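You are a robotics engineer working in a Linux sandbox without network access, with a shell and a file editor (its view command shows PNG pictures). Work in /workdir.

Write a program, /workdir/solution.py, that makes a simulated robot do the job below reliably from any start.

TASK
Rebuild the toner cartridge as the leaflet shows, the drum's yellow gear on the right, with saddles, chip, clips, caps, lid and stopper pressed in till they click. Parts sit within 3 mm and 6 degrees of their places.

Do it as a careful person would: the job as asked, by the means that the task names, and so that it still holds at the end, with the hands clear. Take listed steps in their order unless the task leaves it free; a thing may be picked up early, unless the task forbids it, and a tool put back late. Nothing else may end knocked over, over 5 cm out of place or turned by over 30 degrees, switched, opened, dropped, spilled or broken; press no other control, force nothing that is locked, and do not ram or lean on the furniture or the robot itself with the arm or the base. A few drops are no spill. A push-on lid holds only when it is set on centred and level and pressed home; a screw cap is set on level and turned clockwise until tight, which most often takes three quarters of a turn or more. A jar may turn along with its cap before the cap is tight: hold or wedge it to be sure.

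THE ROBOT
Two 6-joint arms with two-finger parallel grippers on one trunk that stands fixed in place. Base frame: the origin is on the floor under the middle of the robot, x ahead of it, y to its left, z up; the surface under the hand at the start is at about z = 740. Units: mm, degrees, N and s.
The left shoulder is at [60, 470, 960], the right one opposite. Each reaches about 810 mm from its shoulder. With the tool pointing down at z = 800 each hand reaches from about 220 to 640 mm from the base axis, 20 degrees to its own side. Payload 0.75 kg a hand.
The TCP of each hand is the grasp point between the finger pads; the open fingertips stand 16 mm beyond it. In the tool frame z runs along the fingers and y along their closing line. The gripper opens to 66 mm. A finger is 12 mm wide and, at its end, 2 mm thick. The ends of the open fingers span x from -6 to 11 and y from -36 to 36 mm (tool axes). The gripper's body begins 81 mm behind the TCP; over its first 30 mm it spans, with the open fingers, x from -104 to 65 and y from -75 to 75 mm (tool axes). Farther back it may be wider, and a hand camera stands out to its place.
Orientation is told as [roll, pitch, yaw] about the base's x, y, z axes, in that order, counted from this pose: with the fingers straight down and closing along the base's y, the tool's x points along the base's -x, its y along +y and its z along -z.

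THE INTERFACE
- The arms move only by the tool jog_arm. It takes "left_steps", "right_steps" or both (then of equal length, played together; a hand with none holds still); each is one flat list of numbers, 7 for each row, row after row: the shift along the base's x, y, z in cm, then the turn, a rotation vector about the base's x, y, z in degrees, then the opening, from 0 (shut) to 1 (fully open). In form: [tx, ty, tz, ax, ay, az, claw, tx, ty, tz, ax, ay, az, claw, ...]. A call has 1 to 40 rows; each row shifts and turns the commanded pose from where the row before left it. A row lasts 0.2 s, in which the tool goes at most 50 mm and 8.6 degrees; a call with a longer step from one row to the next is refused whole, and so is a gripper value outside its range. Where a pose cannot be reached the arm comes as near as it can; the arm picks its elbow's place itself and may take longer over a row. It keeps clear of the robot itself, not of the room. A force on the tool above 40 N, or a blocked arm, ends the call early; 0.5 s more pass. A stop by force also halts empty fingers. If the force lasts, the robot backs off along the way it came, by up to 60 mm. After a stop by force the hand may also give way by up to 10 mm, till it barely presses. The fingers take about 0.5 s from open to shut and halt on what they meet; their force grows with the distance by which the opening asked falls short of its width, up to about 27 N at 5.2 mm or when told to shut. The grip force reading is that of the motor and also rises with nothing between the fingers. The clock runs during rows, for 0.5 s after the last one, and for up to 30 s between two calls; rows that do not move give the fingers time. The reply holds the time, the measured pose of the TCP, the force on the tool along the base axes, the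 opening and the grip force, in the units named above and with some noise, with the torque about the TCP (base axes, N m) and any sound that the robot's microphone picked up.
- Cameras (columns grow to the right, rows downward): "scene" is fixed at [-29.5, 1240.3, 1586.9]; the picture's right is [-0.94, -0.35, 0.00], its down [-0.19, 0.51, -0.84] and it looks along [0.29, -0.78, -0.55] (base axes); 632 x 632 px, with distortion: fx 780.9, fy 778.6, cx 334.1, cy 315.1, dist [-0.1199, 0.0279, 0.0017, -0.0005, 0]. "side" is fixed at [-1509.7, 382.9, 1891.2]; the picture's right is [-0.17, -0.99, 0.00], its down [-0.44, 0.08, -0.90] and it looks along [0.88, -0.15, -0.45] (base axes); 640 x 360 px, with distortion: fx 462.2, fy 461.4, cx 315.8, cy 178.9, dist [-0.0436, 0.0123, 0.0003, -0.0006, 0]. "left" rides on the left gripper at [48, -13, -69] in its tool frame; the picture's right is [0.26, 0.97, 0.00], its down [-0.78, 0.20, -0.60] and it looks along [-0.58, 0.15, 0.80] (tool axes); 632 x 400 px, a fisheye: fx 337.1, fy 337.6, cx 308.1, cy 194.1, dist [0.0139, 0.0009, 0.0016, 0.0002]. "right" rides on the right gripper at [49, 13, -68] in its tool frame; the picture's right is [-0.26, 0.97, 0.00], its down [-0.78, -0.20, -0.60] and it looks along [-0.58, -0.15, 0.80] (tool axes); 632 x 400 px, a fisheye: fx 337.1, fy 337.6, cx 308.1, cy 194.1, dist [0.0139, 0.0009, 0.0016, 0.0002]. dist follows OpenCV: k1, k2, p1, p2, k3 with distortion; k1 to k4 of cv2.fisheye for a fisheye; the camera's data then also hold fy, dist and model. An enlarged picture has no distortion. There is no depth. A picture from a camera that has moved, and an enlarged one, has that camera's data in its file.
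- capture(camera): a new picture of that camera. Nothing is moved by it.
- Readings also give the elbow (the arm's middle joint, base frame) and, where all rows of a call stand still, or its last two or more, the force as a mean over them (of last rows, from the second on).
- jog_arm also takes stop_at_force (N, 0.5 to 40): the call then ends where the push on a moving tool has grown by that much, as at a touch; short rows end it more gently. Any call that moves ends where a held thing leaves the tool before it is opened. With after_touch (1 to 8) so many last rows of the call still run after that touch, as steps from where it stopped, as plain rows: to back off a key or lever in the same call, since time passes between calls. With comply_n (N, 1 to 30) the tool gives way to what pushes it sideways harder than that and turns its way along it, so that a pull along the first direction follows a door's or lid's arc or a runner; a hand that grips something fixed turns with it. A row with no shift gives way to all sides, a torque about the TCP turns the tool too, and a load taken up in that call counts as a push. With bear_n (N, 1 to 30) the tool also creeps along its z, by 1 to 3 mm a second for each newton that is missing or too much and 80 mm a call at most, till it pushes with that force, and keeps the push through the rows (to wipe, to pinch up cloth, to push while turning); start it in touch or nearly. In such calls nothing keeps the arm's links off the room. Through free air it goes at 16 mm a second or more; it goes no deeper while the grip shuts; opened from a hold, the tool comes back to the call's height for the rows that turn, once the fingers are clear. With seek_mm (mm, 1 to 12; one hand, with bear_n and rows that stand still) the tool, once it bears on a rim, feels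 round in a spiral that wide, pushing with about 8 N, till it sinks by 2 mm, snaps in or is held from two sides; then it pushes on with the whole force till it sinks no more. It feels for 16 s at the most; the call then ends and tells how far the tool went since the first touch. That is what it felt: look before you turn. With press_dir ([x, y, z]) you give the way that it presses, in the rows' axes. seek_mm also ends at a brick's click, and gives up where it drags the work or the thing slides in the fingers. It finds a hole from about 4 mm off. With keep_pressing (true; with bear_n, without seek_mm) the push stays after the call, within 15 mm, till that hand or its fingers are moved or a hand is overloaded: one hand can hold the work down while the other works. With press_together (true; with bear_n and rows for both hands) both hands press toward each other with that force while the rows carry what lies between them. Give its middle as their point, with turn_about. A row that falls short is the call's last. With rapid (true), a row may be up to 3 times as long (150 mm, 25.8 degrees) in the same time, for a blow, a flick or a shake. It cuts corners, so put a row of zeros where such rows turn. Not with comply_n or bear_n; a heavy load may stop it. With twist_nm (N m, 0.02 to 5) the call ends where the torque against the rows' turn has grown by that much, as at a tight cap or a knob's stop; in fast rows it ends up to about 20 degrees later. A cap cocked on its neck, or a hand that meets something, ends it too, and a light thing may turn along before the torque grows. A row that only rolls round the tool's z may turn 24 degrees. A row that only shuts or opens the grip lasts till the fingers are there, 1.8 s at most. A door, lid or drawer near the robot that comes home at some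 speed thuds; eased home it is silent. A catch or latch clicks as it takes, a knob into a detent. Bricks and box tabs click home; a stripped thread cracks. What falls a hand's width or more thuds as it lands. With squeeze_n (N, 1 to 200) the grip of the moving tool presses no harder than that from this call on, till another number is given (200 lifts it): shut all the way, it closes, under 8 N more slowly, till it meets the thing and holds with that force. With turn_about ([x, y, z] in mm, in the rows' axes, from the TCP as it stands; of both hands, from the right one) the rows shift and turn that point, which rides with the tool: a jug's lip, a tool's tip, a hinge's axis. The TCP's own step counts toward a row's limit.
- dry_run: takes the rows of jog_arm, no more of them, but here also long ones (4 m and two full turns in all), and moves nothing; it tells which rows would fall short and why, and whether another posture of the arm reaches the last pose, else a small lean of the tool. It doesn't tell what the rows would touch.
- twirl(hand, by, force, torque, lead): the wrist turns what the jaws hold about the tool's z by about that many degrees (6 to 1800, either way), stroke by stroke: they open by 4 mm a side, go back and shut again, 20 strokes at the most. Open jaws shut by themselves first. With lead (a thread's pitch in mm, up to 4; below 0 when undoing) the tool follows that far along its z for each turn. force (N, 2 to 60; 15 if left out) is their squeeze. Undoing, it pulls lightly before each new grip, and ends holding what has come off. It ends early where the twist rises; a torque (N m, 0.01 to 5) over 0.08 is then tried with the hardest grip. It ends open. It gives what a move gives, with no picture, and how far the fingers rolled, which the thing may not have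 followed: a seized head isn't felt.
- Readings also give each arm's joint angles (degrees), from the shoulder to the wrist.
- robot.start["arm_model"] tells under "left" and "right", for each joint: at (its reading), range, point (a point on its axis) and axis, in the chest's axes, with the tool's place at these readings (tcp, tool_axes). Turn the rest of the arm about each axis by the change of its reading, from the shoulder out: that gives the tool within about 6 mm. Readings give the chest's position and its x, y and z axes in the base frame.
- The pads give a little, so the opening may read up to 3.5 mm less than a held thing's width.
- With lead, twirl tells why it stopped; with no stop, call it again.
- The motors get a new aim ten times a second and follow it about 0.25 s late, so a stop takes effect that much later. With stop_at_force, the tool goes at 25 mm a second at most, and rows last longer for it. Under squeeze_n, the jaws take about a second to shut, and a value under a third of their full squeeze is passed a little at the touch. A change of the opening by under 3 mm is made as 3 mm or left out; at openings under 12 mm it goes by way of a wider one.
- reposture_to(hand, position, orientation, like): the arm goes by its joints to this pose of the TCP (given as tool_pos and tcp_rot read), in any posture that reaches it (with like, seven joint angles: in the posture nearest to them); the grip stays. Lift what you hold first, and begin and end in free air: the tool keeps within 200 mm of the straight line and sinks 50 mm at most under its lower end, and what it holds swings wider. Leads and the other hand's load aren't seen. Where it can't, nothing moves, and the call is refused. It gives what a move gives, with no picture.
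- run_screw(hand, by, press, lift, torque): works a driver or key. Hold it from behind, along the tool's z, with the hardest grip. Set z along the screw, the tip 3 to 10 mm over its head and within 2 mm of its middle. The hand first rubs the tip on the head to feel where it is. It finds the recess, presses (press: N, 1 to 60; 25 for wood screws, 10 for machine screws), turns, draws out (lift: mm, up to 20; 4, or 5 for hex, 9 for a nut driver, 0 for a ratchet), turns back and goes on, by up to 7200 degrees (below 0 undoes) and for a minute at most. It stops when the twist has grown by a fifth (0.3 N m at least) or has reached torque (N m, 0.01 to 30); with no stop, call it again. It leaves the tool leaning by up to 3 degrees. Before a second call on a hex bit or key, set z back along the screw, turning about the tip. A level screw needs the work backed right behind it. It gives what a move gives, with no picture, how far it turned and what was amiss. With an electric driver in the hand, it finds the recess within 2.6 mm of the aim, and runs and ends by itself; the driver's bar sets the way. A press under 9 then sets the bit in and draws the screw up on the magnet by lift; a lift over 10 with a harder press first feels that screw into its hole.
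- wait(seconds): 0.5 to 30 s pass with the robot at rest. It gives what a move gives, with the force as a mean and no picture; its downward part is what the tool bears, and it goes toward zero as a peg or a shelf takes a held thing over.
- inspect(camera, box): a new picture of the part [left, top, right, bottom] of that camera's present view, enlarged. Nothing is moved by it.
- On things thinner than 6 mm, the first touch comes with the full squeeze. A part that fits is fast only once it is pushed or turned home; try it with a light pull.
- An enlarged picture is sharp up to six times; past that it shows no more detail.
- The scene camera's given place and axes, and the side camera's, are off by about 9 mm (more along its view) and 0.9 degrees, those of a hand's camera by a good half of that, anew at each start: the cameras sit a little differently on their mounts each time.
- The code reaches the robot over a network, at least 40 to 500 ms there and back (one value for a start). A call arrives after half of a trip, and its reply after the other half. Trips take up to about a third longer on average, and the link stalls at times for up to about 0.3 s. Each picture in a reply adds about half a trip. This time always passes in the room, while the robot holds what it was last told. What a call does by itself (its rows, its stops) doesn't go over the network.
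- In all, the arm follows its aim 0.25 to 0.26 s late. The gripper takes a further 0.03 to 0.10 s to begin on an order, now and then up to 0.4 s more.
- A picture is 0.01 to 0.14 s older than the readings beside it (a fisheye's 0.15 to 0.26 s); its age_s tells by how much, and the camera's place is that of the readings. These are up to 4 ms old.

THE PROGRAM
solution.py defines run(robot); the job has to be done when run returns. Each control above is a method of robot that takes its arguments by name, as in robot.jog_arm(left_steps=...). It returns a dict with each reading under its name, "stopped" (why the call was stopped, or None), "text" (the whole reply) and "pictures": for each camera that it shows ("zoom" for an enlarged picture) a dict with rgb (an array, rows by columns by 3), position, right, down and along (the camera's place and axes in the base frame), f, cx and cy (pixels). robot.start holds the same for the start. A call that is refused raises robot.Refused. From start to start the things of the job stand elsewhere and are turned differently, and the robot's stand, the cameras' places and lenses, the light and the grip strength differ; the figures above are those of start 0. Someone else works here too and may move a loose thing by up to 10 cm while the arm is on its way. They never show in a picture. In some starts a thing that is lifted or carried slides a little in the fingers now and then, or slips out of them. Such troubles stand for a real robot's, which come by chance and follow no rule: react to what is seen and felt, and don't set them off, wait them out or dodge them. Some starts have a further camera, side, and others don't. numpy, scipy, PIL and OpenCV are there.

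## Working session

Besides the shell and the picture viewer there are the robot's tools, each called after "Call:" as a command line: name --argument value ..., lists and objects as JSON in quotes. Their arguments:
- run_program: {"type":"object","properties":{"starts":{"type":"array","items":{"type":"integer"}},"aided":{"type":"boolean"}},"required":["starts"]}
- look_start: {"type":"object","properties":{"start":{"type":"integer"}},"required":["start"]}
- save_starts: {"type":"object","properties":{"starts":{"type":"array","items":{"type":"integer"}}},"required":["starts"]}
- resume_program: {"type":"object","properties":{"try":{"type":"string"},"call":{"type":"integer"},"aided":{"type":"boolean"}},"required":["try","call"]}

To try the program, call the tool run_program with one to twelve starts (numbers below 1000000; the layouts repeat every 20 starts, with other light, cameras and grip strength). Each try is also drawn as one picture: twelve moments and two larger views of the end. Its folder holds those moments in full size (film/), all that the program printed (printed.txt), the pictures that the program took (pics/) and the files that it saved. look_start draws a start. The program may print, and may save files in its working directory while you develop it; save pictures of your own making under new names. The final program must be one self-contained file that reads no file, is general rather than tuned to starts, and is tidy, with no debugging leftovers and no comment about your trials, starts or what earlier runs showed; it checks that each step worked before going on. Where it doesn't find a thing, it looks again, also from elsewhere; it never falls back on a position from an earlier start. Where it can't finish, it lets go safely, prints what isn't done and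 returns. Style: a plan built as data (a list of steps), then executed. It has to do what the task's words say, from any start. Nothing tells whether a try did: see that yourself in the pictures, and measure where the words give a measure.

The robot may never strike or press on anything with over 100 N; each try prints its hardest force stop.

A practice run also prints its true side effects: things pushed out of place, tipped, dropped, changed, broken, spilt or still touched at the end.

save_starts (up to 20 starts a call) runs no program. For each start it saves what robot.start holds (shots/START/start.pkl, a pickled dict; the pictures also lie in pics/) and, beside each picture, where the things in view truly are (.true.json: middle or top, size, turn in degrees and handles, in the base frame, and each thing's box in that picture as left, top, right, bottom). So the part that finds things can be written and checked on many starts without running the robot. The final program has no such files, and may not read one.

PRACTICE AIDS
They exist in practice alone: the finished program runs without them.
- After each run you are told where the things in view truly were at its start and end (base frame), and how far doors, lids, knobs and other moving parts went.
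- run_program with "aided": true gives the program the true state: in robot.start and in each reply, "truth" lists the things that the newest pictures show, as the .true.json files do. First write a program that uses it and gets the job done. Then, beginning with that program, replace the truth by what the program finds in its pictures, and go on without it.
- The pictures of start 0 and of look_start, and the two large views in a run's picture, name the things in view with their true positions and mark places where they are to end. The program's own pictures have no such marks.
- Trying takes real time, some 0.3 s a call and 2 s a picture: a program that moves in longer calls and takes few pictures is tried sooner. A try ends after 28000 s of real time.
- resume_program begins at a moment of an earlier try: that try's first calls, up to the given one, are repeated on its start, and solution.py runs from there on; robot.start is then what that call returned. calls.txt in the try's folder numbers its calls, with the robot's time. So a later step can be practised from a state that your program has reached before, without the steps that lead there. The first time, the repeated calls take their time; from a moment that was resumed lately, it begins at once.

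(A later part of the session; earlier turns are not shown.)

View /workdir/dev/m.png

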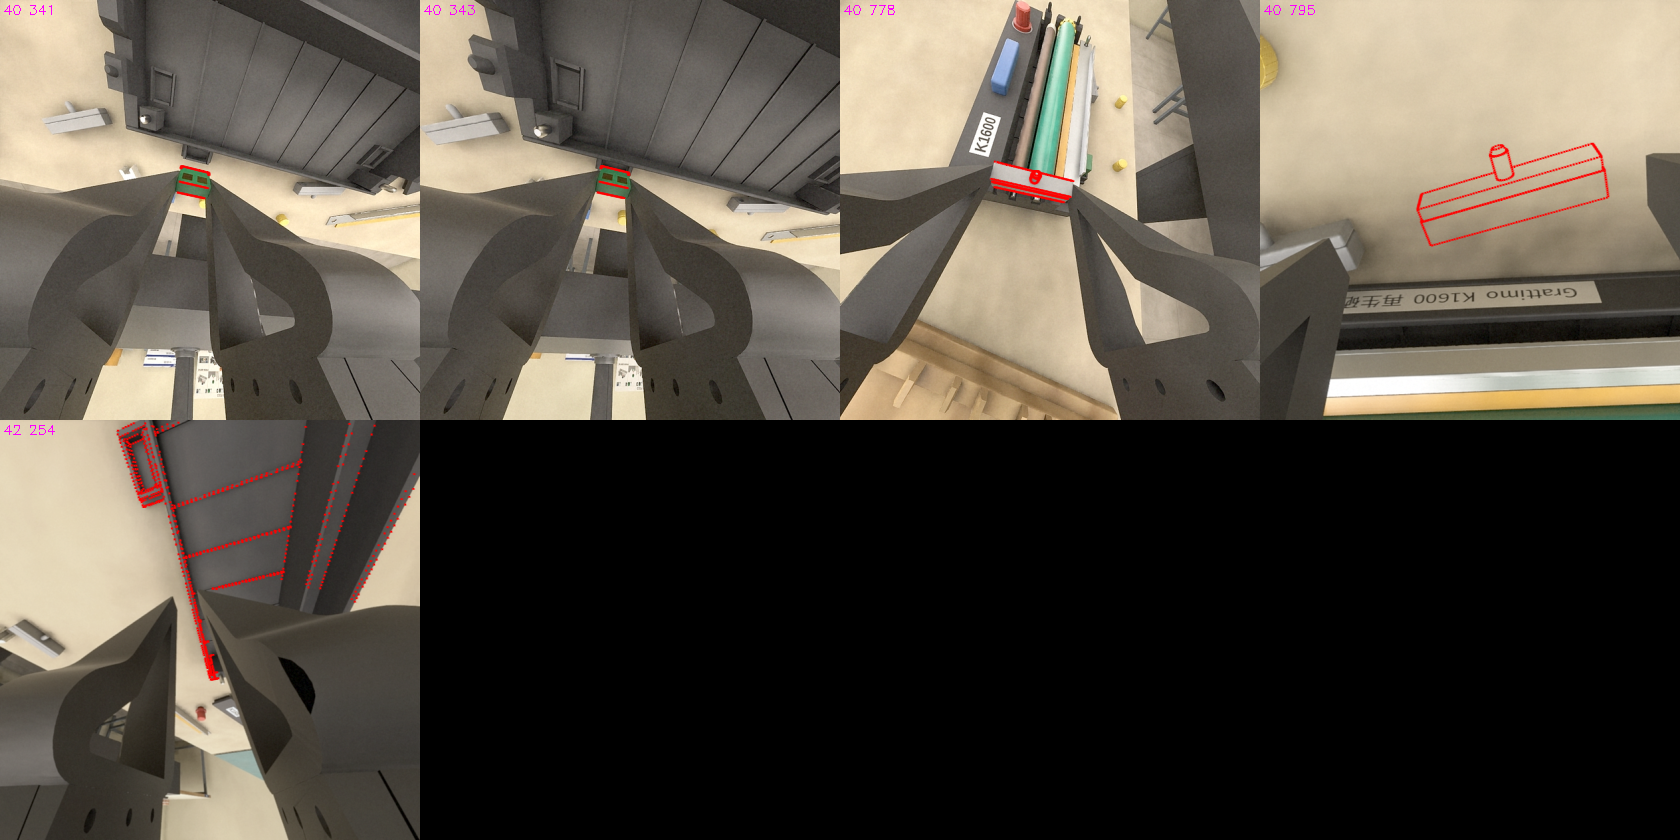

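```bash
cd /workdir; wc -l dev/src/*; cat dev/src/10_geometry* dev/src/20_solid* dev/src/30_parts*
```

```text
   60 dev/src/10_geometry.py
  142 dev/src/20_solid.py
  154 dev/src/30_parts.py
  189 dev/src/40_arm.py
  312 dev/src/50_vision.py
  131 dev/src/60_rig.py
  304 dev/src/70_senses.py
  168 dev/src/75_planner.py
  293 dev/src/80_hands.py
   59 dev/src/90_plan.py
 1812 total
import re
from collections import namedtuple
from functools import cache, cached_property, partial
from itertools import product

import cv2
import numpy as np
from scipy.linalg import block_diag
from scipy.optimize import least_squares
from scipy.spatial.transform import Rotation

TABLE = 740.0
X, Y, Z = np.eye(3)


class Trouble(Exception):
    """A step did not work out; it may be tried again."""


# ---------------------------------------------------------------- poses (4 x 4, mm and degrees)

def unit(v):
    return v / np.maximum(np.linalg.norm(v, axis=-1, keepdims=True), 1e-12)


def shift(*v):
    T = np.eye(4)
    T[:3, 3] = np.ravel(v)
    return T


def turn(vector):
    T = np.eye(4)
    T[:3, :3] = cv2.Rodrigues(np.radians(np.asarray(vector, float)))[0]
    return T


def inv(T):
    return np.linalg.inv(T)


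def apply(T, points):
    return np.asarray(points, float) @ T[:3, :3].T + T[:3, 3]


def nudge(T, step):
    """T shifted by step[:3] and turned about its own origin by step[3:], along the outer axes."""
    moved = turn(step[3:]) @ T
    moved[:3, 3] = T[:3, 3] + step[:3]
    return moved


def step_between(A, B):
    """The step that nudges A onto B."""
    return np.r_[B[:3, 3] - A[:3, 3], Rotation.from_matrix(B[:3, :3] @ A[:3, :3].T).as_rotvec(degrees=True)]


def heading(v):
    return np.degrees(np.arctan2(v[1], v[0]))

# ---------------------------------------------------------------- solids made of convex pieces

# A piece spans two rings of corners. Of a round one only the outline shows; a shiny one shows no true edges.
Piece = namedtuple('Piece', 'a b paint round shiny', defaults=(None, False, False))


def prism(axis, low, high, outline, paint=None):
    outline = np.array(outline, float)
    return Piece(np.insert(outline, axis, low, 1), np.insert(outline, axis, high, 1), paint)


def rectangle(x0, x1, y0, y1, z):
    return np.array([(x0, y0, z), (x1, y0, z), (x1, y1, z), (x0, y1, z)], float)


def box(x0, x1, y0, y1, z0, z1, paint=None):
    return Piece(rectangle(x0, x1, y0, y1, z0), rectangle(x0, x1, y0, y1, z1), paint)


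def rod(axis, low, high, radius, paint=None, at=(0, 0), taper=0.0, shiny=False):
    count = 12 if radius < 5 else 24
    angles = np.arange(count) * 2 * np.pi / count
    ring = np.c_[np.cos(angles), np.sin(angles)]
    return Piece(np.insert(at + ring * radius, axis, low, 1), np.insert(at + ring * (radius - taper), axis, high, 1),
                 paint, True, shiny)


def mirrored(pieces, axis=0):
    flip = 1 - 2 * np.eye(3)[axis]
    return pieces + [p._replace(a=p.a * flip, b=p.b * flip) for p in pieces]


def spaced(length, pitch):
    count = max(1, round(length / pitch))
    return (np.arange(count) + 0.5) / count


def faces_of(piece):
    """The corner lists of a piece's sides, then of its two ends."""
    a, b = piece.a, piece.b
    return [np.array([a[i - 1], a[i], b[i], b[i - 1]]) for i in range(len(a))] + [a, b]


class Solid:
    """A union of pieces, with sample points on its edges (rim) and on its faces (skin)."""

    def __init__(self, pieces, pitch):
        self.pieces = pieces
        self.corners = np.concatenate([np.r_[p.a, p.b] for p in pieces])
        self.low, self.high = self.corners.min(0), self.corners.max(0)
        self.middle, self.radius = (self.low + self.high) / 2, np.linalg.norm(self.high - self.low) / 2
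        planes = [[self.plane(face, p) for face in faces_of(p)] for p in pieces]
        self.first = np.cumsum([0] + [len(group) for group in planes[:-1]])
        self.planes = np.concatenate(planes).astype('f4')
        self.sample_edges(planes, pitch)
        self.sample_faces(planes, 2.5 * pitch)
        self.probes = np.r_[self.corners, self.rim[::2], self.skin]

    @staticmethod
    def plane(face, piece):
        normal = unit(np.cross(face, np.roll(face, -1, 0)).sum(0))
        normal *= np.sign((face.mean(0) - np.r_[piece.a, piece.b].mean(0)) @ normal)
        return np.r_[normal, normal @ face.mean(0)]

    def sample_edges(self, planes, pitch):
        rows = []
        for p, group in zip(self.pieces, planes):
            n = len(p.a)
            for i in range(n):
                for u, v, other, soft in ((p.a[i - 1], p.a[i], n, False), (p.b[i - 1], p.b[i], n + 1, False),
                                          (p.a[i], p.b[i], (i + 1) % n, p.round)):
                    length = np.linalg.norm(v - u)
                    if length > 0.3 and not p.shiny:
                        same = np.r_[(v - u) / length, group[i][:3], group[other][:3], soft]
                        rows += [np.r_[u + (v - u) * s, same] for s in spaced(length, pitch * np.clip(length / 40, 1, 2))]
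        rows = np.array(rows)
        at, along, one, two, soft = *np.split(rows[:, :12], 4, 1), rows[:, 12] > 0
        filled = sum((self.depth(at + 0.08 * (np.cos(t) * one + np.sin(t) * np.cross(along, one))) < 0).astype(int)
                     for t in (np.arange(24) + 0.5) * np.pi / 12)
        keep = np.where(soft, self.depth(at + 0.1 * unit(one + two)) > 0, (filled != 12) & (filled < 23))
        self.rim, self.along, self.sides, self.soft = at[keep], along[keep], (one[keep], two[keep]), soft[keep]

    def sample_faces(self, planes, pitch):
        rows, paints = [], []
        for p, group in zip(self.pieces, planes):
            for face, plane in zip(faces_of(p), group):
                if len(face) == 4:
                    u, v = face[1] - face[0], face[2] - face[3]
                    points = [(face[0] + u * s) * (1 - t) + (face[3] + v * s) * t
                              for s in spaced(np.linalg.norm(u), pitch)
                              for t in spaced(np.linalg.norm(face[3] - face[0]), pitch)]
                else:
                    centre = face.mean(0)
                    points = [centre + (corner - centre) * s for corner in face[::2]
                              for s in spaced(np.linalg.norm(corner - centre), pitch)]
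                rows += [np.r_[point, plane[:3]] for point in points]
                paints += [p.paint] * len(points)
        rows = np.array(rows)
        keep = self.depth(rows[:, :3] + 0.05 * rows[:, 3:]) > 0
        self.skin, self.normals, self.paints = rows[keep, :3], rows[keep, 3:], np.array(paints)[keep]

    def depth(self, points):
        """Roughly how far outside the points are; negative inside."""
        return np.maximum.reduceat(points.astype('f4') @ self.planes[:, :3].T - self.planes[:, 3], self.first, 1).min(1)

    def hides(self, eye, points, grow=-0.04):
        room = (self.planes[:, 3] + grow - self.planes[:, :3] @ eye).astype('f4')
        rate = (points - eye).astype('f4') @ self.planes[:, :3].T
        ahead = rate > -1e-6
        cross = room / np.where(np.abs(rate) < 1e-6, 1e-6, rate)
        enter = np.maximum.reduceat(np.where(ahead, 0, cross), self.first, 1)
        leave = np.minimum.reduceat(np.where(ahead, cross, 1), self.first, 1)
        return (enter < np.minimum(leave, 1)).any(1)

    def outline(self, eye, most):
        """Points of the edges that show from the eye, and the edges' directions there."""
        one, two = (((eye - self.rim) * side).sum(1) > 0 for side in self.sides)
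        shown = thinned(np.flatnonzero(np.where(self.soft, one != two, one | two)), 2 * most)
        shown = shown[~self.hides(eye, self.rim[shown])]
        return self.rim[shown], self.along[shown]


def thinned(items, most):
    return items[np.linspace(0, len(items) - 1, min(len(items), most)).astype(int)]


# A solid at a pose, and how many millimetres others must keep away from it.
Body = namedtuple('Body', 'solid pose margin', defaults=(0.0,))


def touches(movers, obstacles, margin=0.0):
    for mover in movers:
        centre = apply(mover.pose, mover.solid.middle)
        for solid, pose, own_margin in obstacles:
            near, back = margin + mover.margin + own_margin, inv(pose)
            spot = apply(back, centre)
            if np.linalg.norm(spot - np.clip(spot, solid.low, solid.high)) < mover.solid.radius + near:
                points = apply(back @ mover.pose, mover.solid.probes)
                points = points[((points > solid.low - near) & (points < solid.high + near)).all(1)]
                if len(points) and solid.depth(points).min() < near:
                    return True
    return False
# ---------------------------------------------------------------- the things of the job
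# Each is drawn as it sits in the cartridge: x to the right, y from the front to the back, z up.

def shell_pieces():
    def tower(x0, x1, y0, y1, front, back, knee, top):
        return prism(0, x0, x1, [(y0, 4), (y1, 4), (y1, knee), (y1 - back, top), (y0 + front, top), (y0, knee)])

    def pocket(x, y, half_x, half_y, wall, top):
        def section(middle, half, k):
            return [(middle + k * (half + out), z) for out, z in ((0, 4), (wall, 4), (wall, top), (1, top), (0, top - 1.6))]
        return ([prism(1, y - half_y - wall, y + half_y + wall, section(x, half_x, k)) for k in (-1, 1)]
                + [prism(0, x - half_x, x + half_x, section(y, half_y, k)) for k in (-1, 1)])

    end = [box(122, 132, -58.1, -37, 4, 21.8), tower(122, 132, -37, -21.3, 0, 2, 37, 40),
           box(122, 132, -21.3, -12.5, 4, 28), tower(122, 132, -12.5, 0.75, 2, 2, 37, 40),
           box(122, 132, 0.75, 7.55, 4, 24), tower(122, 132, 7.55, 16.7, 2, 0, 37, 40),
           box(122, 132, 16.7, 20.1, 4, 30), box(129, 132, 20.1, 58.3, 4, 32),
           tower(117.4, 129, 22.1, 35.85, 0, 2.5, 20, 24), box(117.4, 129, 35.85, 42.6, 4, 13),
           tower(117.4, 129, 42.6, 55.25, 2.5, 0, 20, 24), box(105.85, 118.2, -54.7, -42.3, 4, 29.8),
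           rod(2, 29.8, 41, 2.1, at=(112, -48.5), shiny=True), *pocket(108, -27.95, 6.25, 7.25, 2.6, 9)]
    end += [rod(2, 40, 47, 2.3, at=(127.5, y), taper=0.9) for y in (-28.9, 12.2)]
    end += [box(x - 0.5, x + 0.5, -58.1, 20.1, 4, 5) for x in (16.1, 48.3, 80.5)]
    rest = [box(-132, 132, -60.8, 58.3, 0.4, 4), box(-132, 132, -60.8, -58.1, 4, 21.8), box(-129, 129, 20.1, 22.1, 4, 32),
            box(-129, 129, 55.25, 58.3, 4, 32), box(-85.9, -53.8, -77.1, -60.8, 0.4, 4),
            *pocket(-69.85, -69.05, 10.3, 4.3, 3, 12)]
    return [p._replace(paint='black') for p in mirrored(end) + rest]


def saddle_pieces(paint):
    prong = prism(0, -6, 6, [(3.4, 9.5), (7, 9.5), (7, 15), (4.85, 15), (3.4, 12.9)], paint)
    return [box(-6, 6, -7, 7, 0, 9.5, paint), *mirrored([prong], 1)]


SHAPES = {
    'shell': shell_pieces(),
    'rack': [box(-85, 85, -104, 104, 0, 4, 'wood'), *mirrored([box(63, 77, -100, 100, 4, 20)._replace(shiny=True)])],
    'white saddle': saddle_pieces('white'),
    'blue saddle': saddle_pieces('blue'),
    'chip': [box(-10, 10, -3.9, 3.9, 0, 22, 'green'), *mirrored([box(1.5, 7.6, -4.05, -3.9, 11, 19.1)])],
    'charge roller': [rod(0, -100.7, 100.7, 6, 'black'), rod(0, -114, 114, 3, shiny=True)],
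    'developer roller': [rod(0, -113, 113, 7, 'brown'), *mirrored([rod(0, 113, 121.2, 6.7, 'white')]),
                         rod(0, -131, 131, 3, shiny=True)],
    'drum': [rod(0, -113, 113, 12, 'teal'), rod(0, 113, 121.2, 11.6, 'yellow'), rod(0, -121.2, -113, 12, 'black'),
             rod(0, -131, 131, 4, shiny=True)],
    'auger': [rod(0, -112.5, 112.5, 4.6, 'white'), *mirrored([rod(0, 112.5, 115.5, 6.3, 'white')]),
              rod(0, -127, 127, 2.9, 'white')],
    'lid': [box(-128.6, 128.6, -16.2, 16.2, 0, 5, 'black'), box(-132, 132, -19, 19, 5, 9, 'black'),
            box(-32, 32, -7, 7, 9, 21, 'blue'), box(-102, -58, -8, 8, 9, 9.1, 'white'),
            rod(2, 9, 9.1, 12.5, at=(85, 0)), rod(2, 9.1, 9.2, 7.3, at=(85, 0))],
    'wiper': [box(-120, 120, -9, 9, 0, 2, 'steel'), box(-94.7, 94.7, -9, -7.4, 2, 12), box(-104, 104, 9, 17.8, 0, 1.9, 'amber'),
              *mirrored([rod(2, 2, 2.1, 3.2, at=(112, 0))])],
    'stopper': [rod(2, 0, 6, 7, 'red'), rod(2, 6, 8.5, 11, 'red'), rod(2, 8.5, 20, 8, 'red'), rod(2, 20, 21, 8, 'red', taper=1)],
    'cap': [box(-6, 6, -26, 26, 0, 7.8, 'grey'), box(-5.7, 5.7, -25.7, 25.7, 7.8, 11.6, 'grey'),
            rod(2, 11.6, 18.5, 2.4, 'grey'), rod(2, 18.5, 20, 2.4, 'grey', taper=0.9),
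            *mirrored([rod(2, -0.1, 0, 2.9, at=(0, 20.6))], 1)],
    'clip': [rod(2, 0, 9, 6.55, 'yellow'), rod(2, 9, 12, 6.45, 'yellow'), rod(2, 12, 13, 6.45, 'yellow', taper=1),
             rod(2, -0.1, 0, 2.8)],
    'cover': [box(-134, 134, -24, 24, 7, 9.5, 'orange'), *mirrored([box(-116, 116, 22, 24, 0, 7, 'orange')], 1),
              *mirrored([rod(2, 9.5, 9.6, 3.2, at=(127.5, 0))])],
}
RACK = 16.0


def upright(up):
    """The turn that brings a direction to the vertical."""
    up = unit(np.array(up, float))
    axis = np.cross(up, Z) if abs(up[2]) < 1 else X
    return turn(unit(axis) * np.degrees(np.arccos(up[2])))


def about(axis, step, through=(0, 0, 0)):
    return np.array([shift(through) @ turn(axis * a) @ shift(-np.array(through)) for a in np.arange(0, 360, step)])


class Kind:
    """What is known of a kind of thing.

    ups: the directions that may point up where it lies, the likeliest first
    same: the turns that leave it as it was
    grips: where the fingers may meet it: (middle, closing direction, width)
    """

    def __init__(self, name, ups, same, grips, rolls=False):
        self.name, self.same, self.grips, self.rolls = name, same, grips, rolls
        self.long = max(np.ptp(np.r_[p.a, p.b], axis=0).max() for p in SHAPES[name]) > 100
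        self.solid = Solid(SHAPES[name], 1.5 if self.long else 0.6)
        self.rests = [self.lying(upright(up)) for up in ups]
        self.rests += [shift(Z * RACK) @ self.rests[0]] if rolls else []

    def turnings(self, rest, step):
        """The rest turned about the vertical in such steps, without those that look alike."""
        alike = np.sum(self.same[:, :3, :3] @ rest[2, :3] @ rest[2, :3] > 0.999)
        return about(Z, step)[:max(1, round(360 / step / alike))] @ rest

    def alike(self, a, b):
        """Whether two poses are turned the same way, as far as it matters."""
        return np.trace((inv(a) @ b @ self.same)[:, :3, :3], axis1=1, axis2=2).max() > 2.8

    def lying(self, R):
        """The pose, so turned, on the table with its middle over the origin."""
        middle = apply(R, self.solid.middle)
        return shift(-middle[0], -middle[1], TABLE - round(apply(R, self.solid.corners)[:, 2].min() * 2 - 0.4) / 2) @ R


def along(reach, y, z, width):
    return [((x, y, z), Y, width) for x in (0, -reach / 3, reach / 3, -2 * reach / 3, 2 * reach / 3, -reach, reach)]


def roller(name, width, reach, ends_alike=True):
    same = np.concatenate([about(X, 10) @ end for end in (TWICE if ends_alike else ONCE)])
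    return Kind(name, [Z], same, along(reach, 0, 0, width), rolls=True)


ONCE, TWICE, ROUND = about(Z, 360), about(Z, 180), about(Z, 15)
KINDS = {kind.name: kind for kind in [
    Kind('shell', [Z], ONCE, along(60, -59.4, 15, 2.7) + along(60, 56.8, 25, 3) + [((x, -6, 33), X, 10) for x in (-127, 127)]),
    Kind('rack', [Z], TWICE, []),
    *[Kind(name, [X, Z, Y, -Z], TWICE, [((2, 0, 11.5), Y, 14), ((0, 0, 9), Y, 14), ((0, 0, 6), X, 12)])
      for name in ('white saddle', 'blue saddle')],
    Kind('chip', [-Y, Z, Y, X, -X, -Z], ONCE,
         [((0, y, z), X, 20) for z in (16, 6) for y in (-1, 1)] + [((0, 0, 11), X, 20), ((0, 0, 13), Y, 8)]),
    roller('charge roller', 12, 51), roller('developer roller', 14, 51), roller('drum', 24, 51, False), roller('auger', 14, 90),
    Kind('lid', [Z], ONCE, along(21, 0, 17.5, 14) + along(90, 0, 7.5, 38)),
    Kind('wiper', [Z], ONCE, along(75, -8.2, 9.5, 1.6)),
    Kind('stopper', [Z, (1, 0, -0.25), -Z], ROUND, [((0, 0, 16), Y, 16)]),
    Kind('cap', [X, Z, Y, (0.8, 0, -0.6)], TWICE, [((0, 0, 7), Y, 52), ((0, 0, 7), X, 12)]),
    Kind('clip', [Z, X, -Z], ROUND, [((0, 0, 7), Y, 13)]),
    Kind('cover', [Z], TWICE, along(96, 0, 8, 48)),
]}


class Part:
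    """A thing of the job: where it belongs in the shell's frame, and where it was last seen.

    entry: how high above its seat it first meets what guides it there
    push: the most force in N with which it is pressed till it clicks; none for a part that is only laid in
    drop: how high above its seat it is let go, since the fingers have no room lower down
    """

    def __init__(self, kind, seat=(0, 0, 0), entry=0.0, push=0, drop=0.0):
        self.kind, self.seat, self.entry, self.push, self.drop = KINDS[kind], shift(seat), entry, push, drop
        self.name, self.solid = kind, self.kind.solid
        self.ends = np.array([self.solid.middle + X * k * self.solid.high[0] * self.kind.long for k in (-1, 1)])
        self.pose = None
        self.sure = self.fitted = False
        self.failed = []

    @property
    def middle(self):
        return apply(self.pose, self.solid.middle)

    @property
    def body(self):
        return Body(self.solid, self.pose)
```

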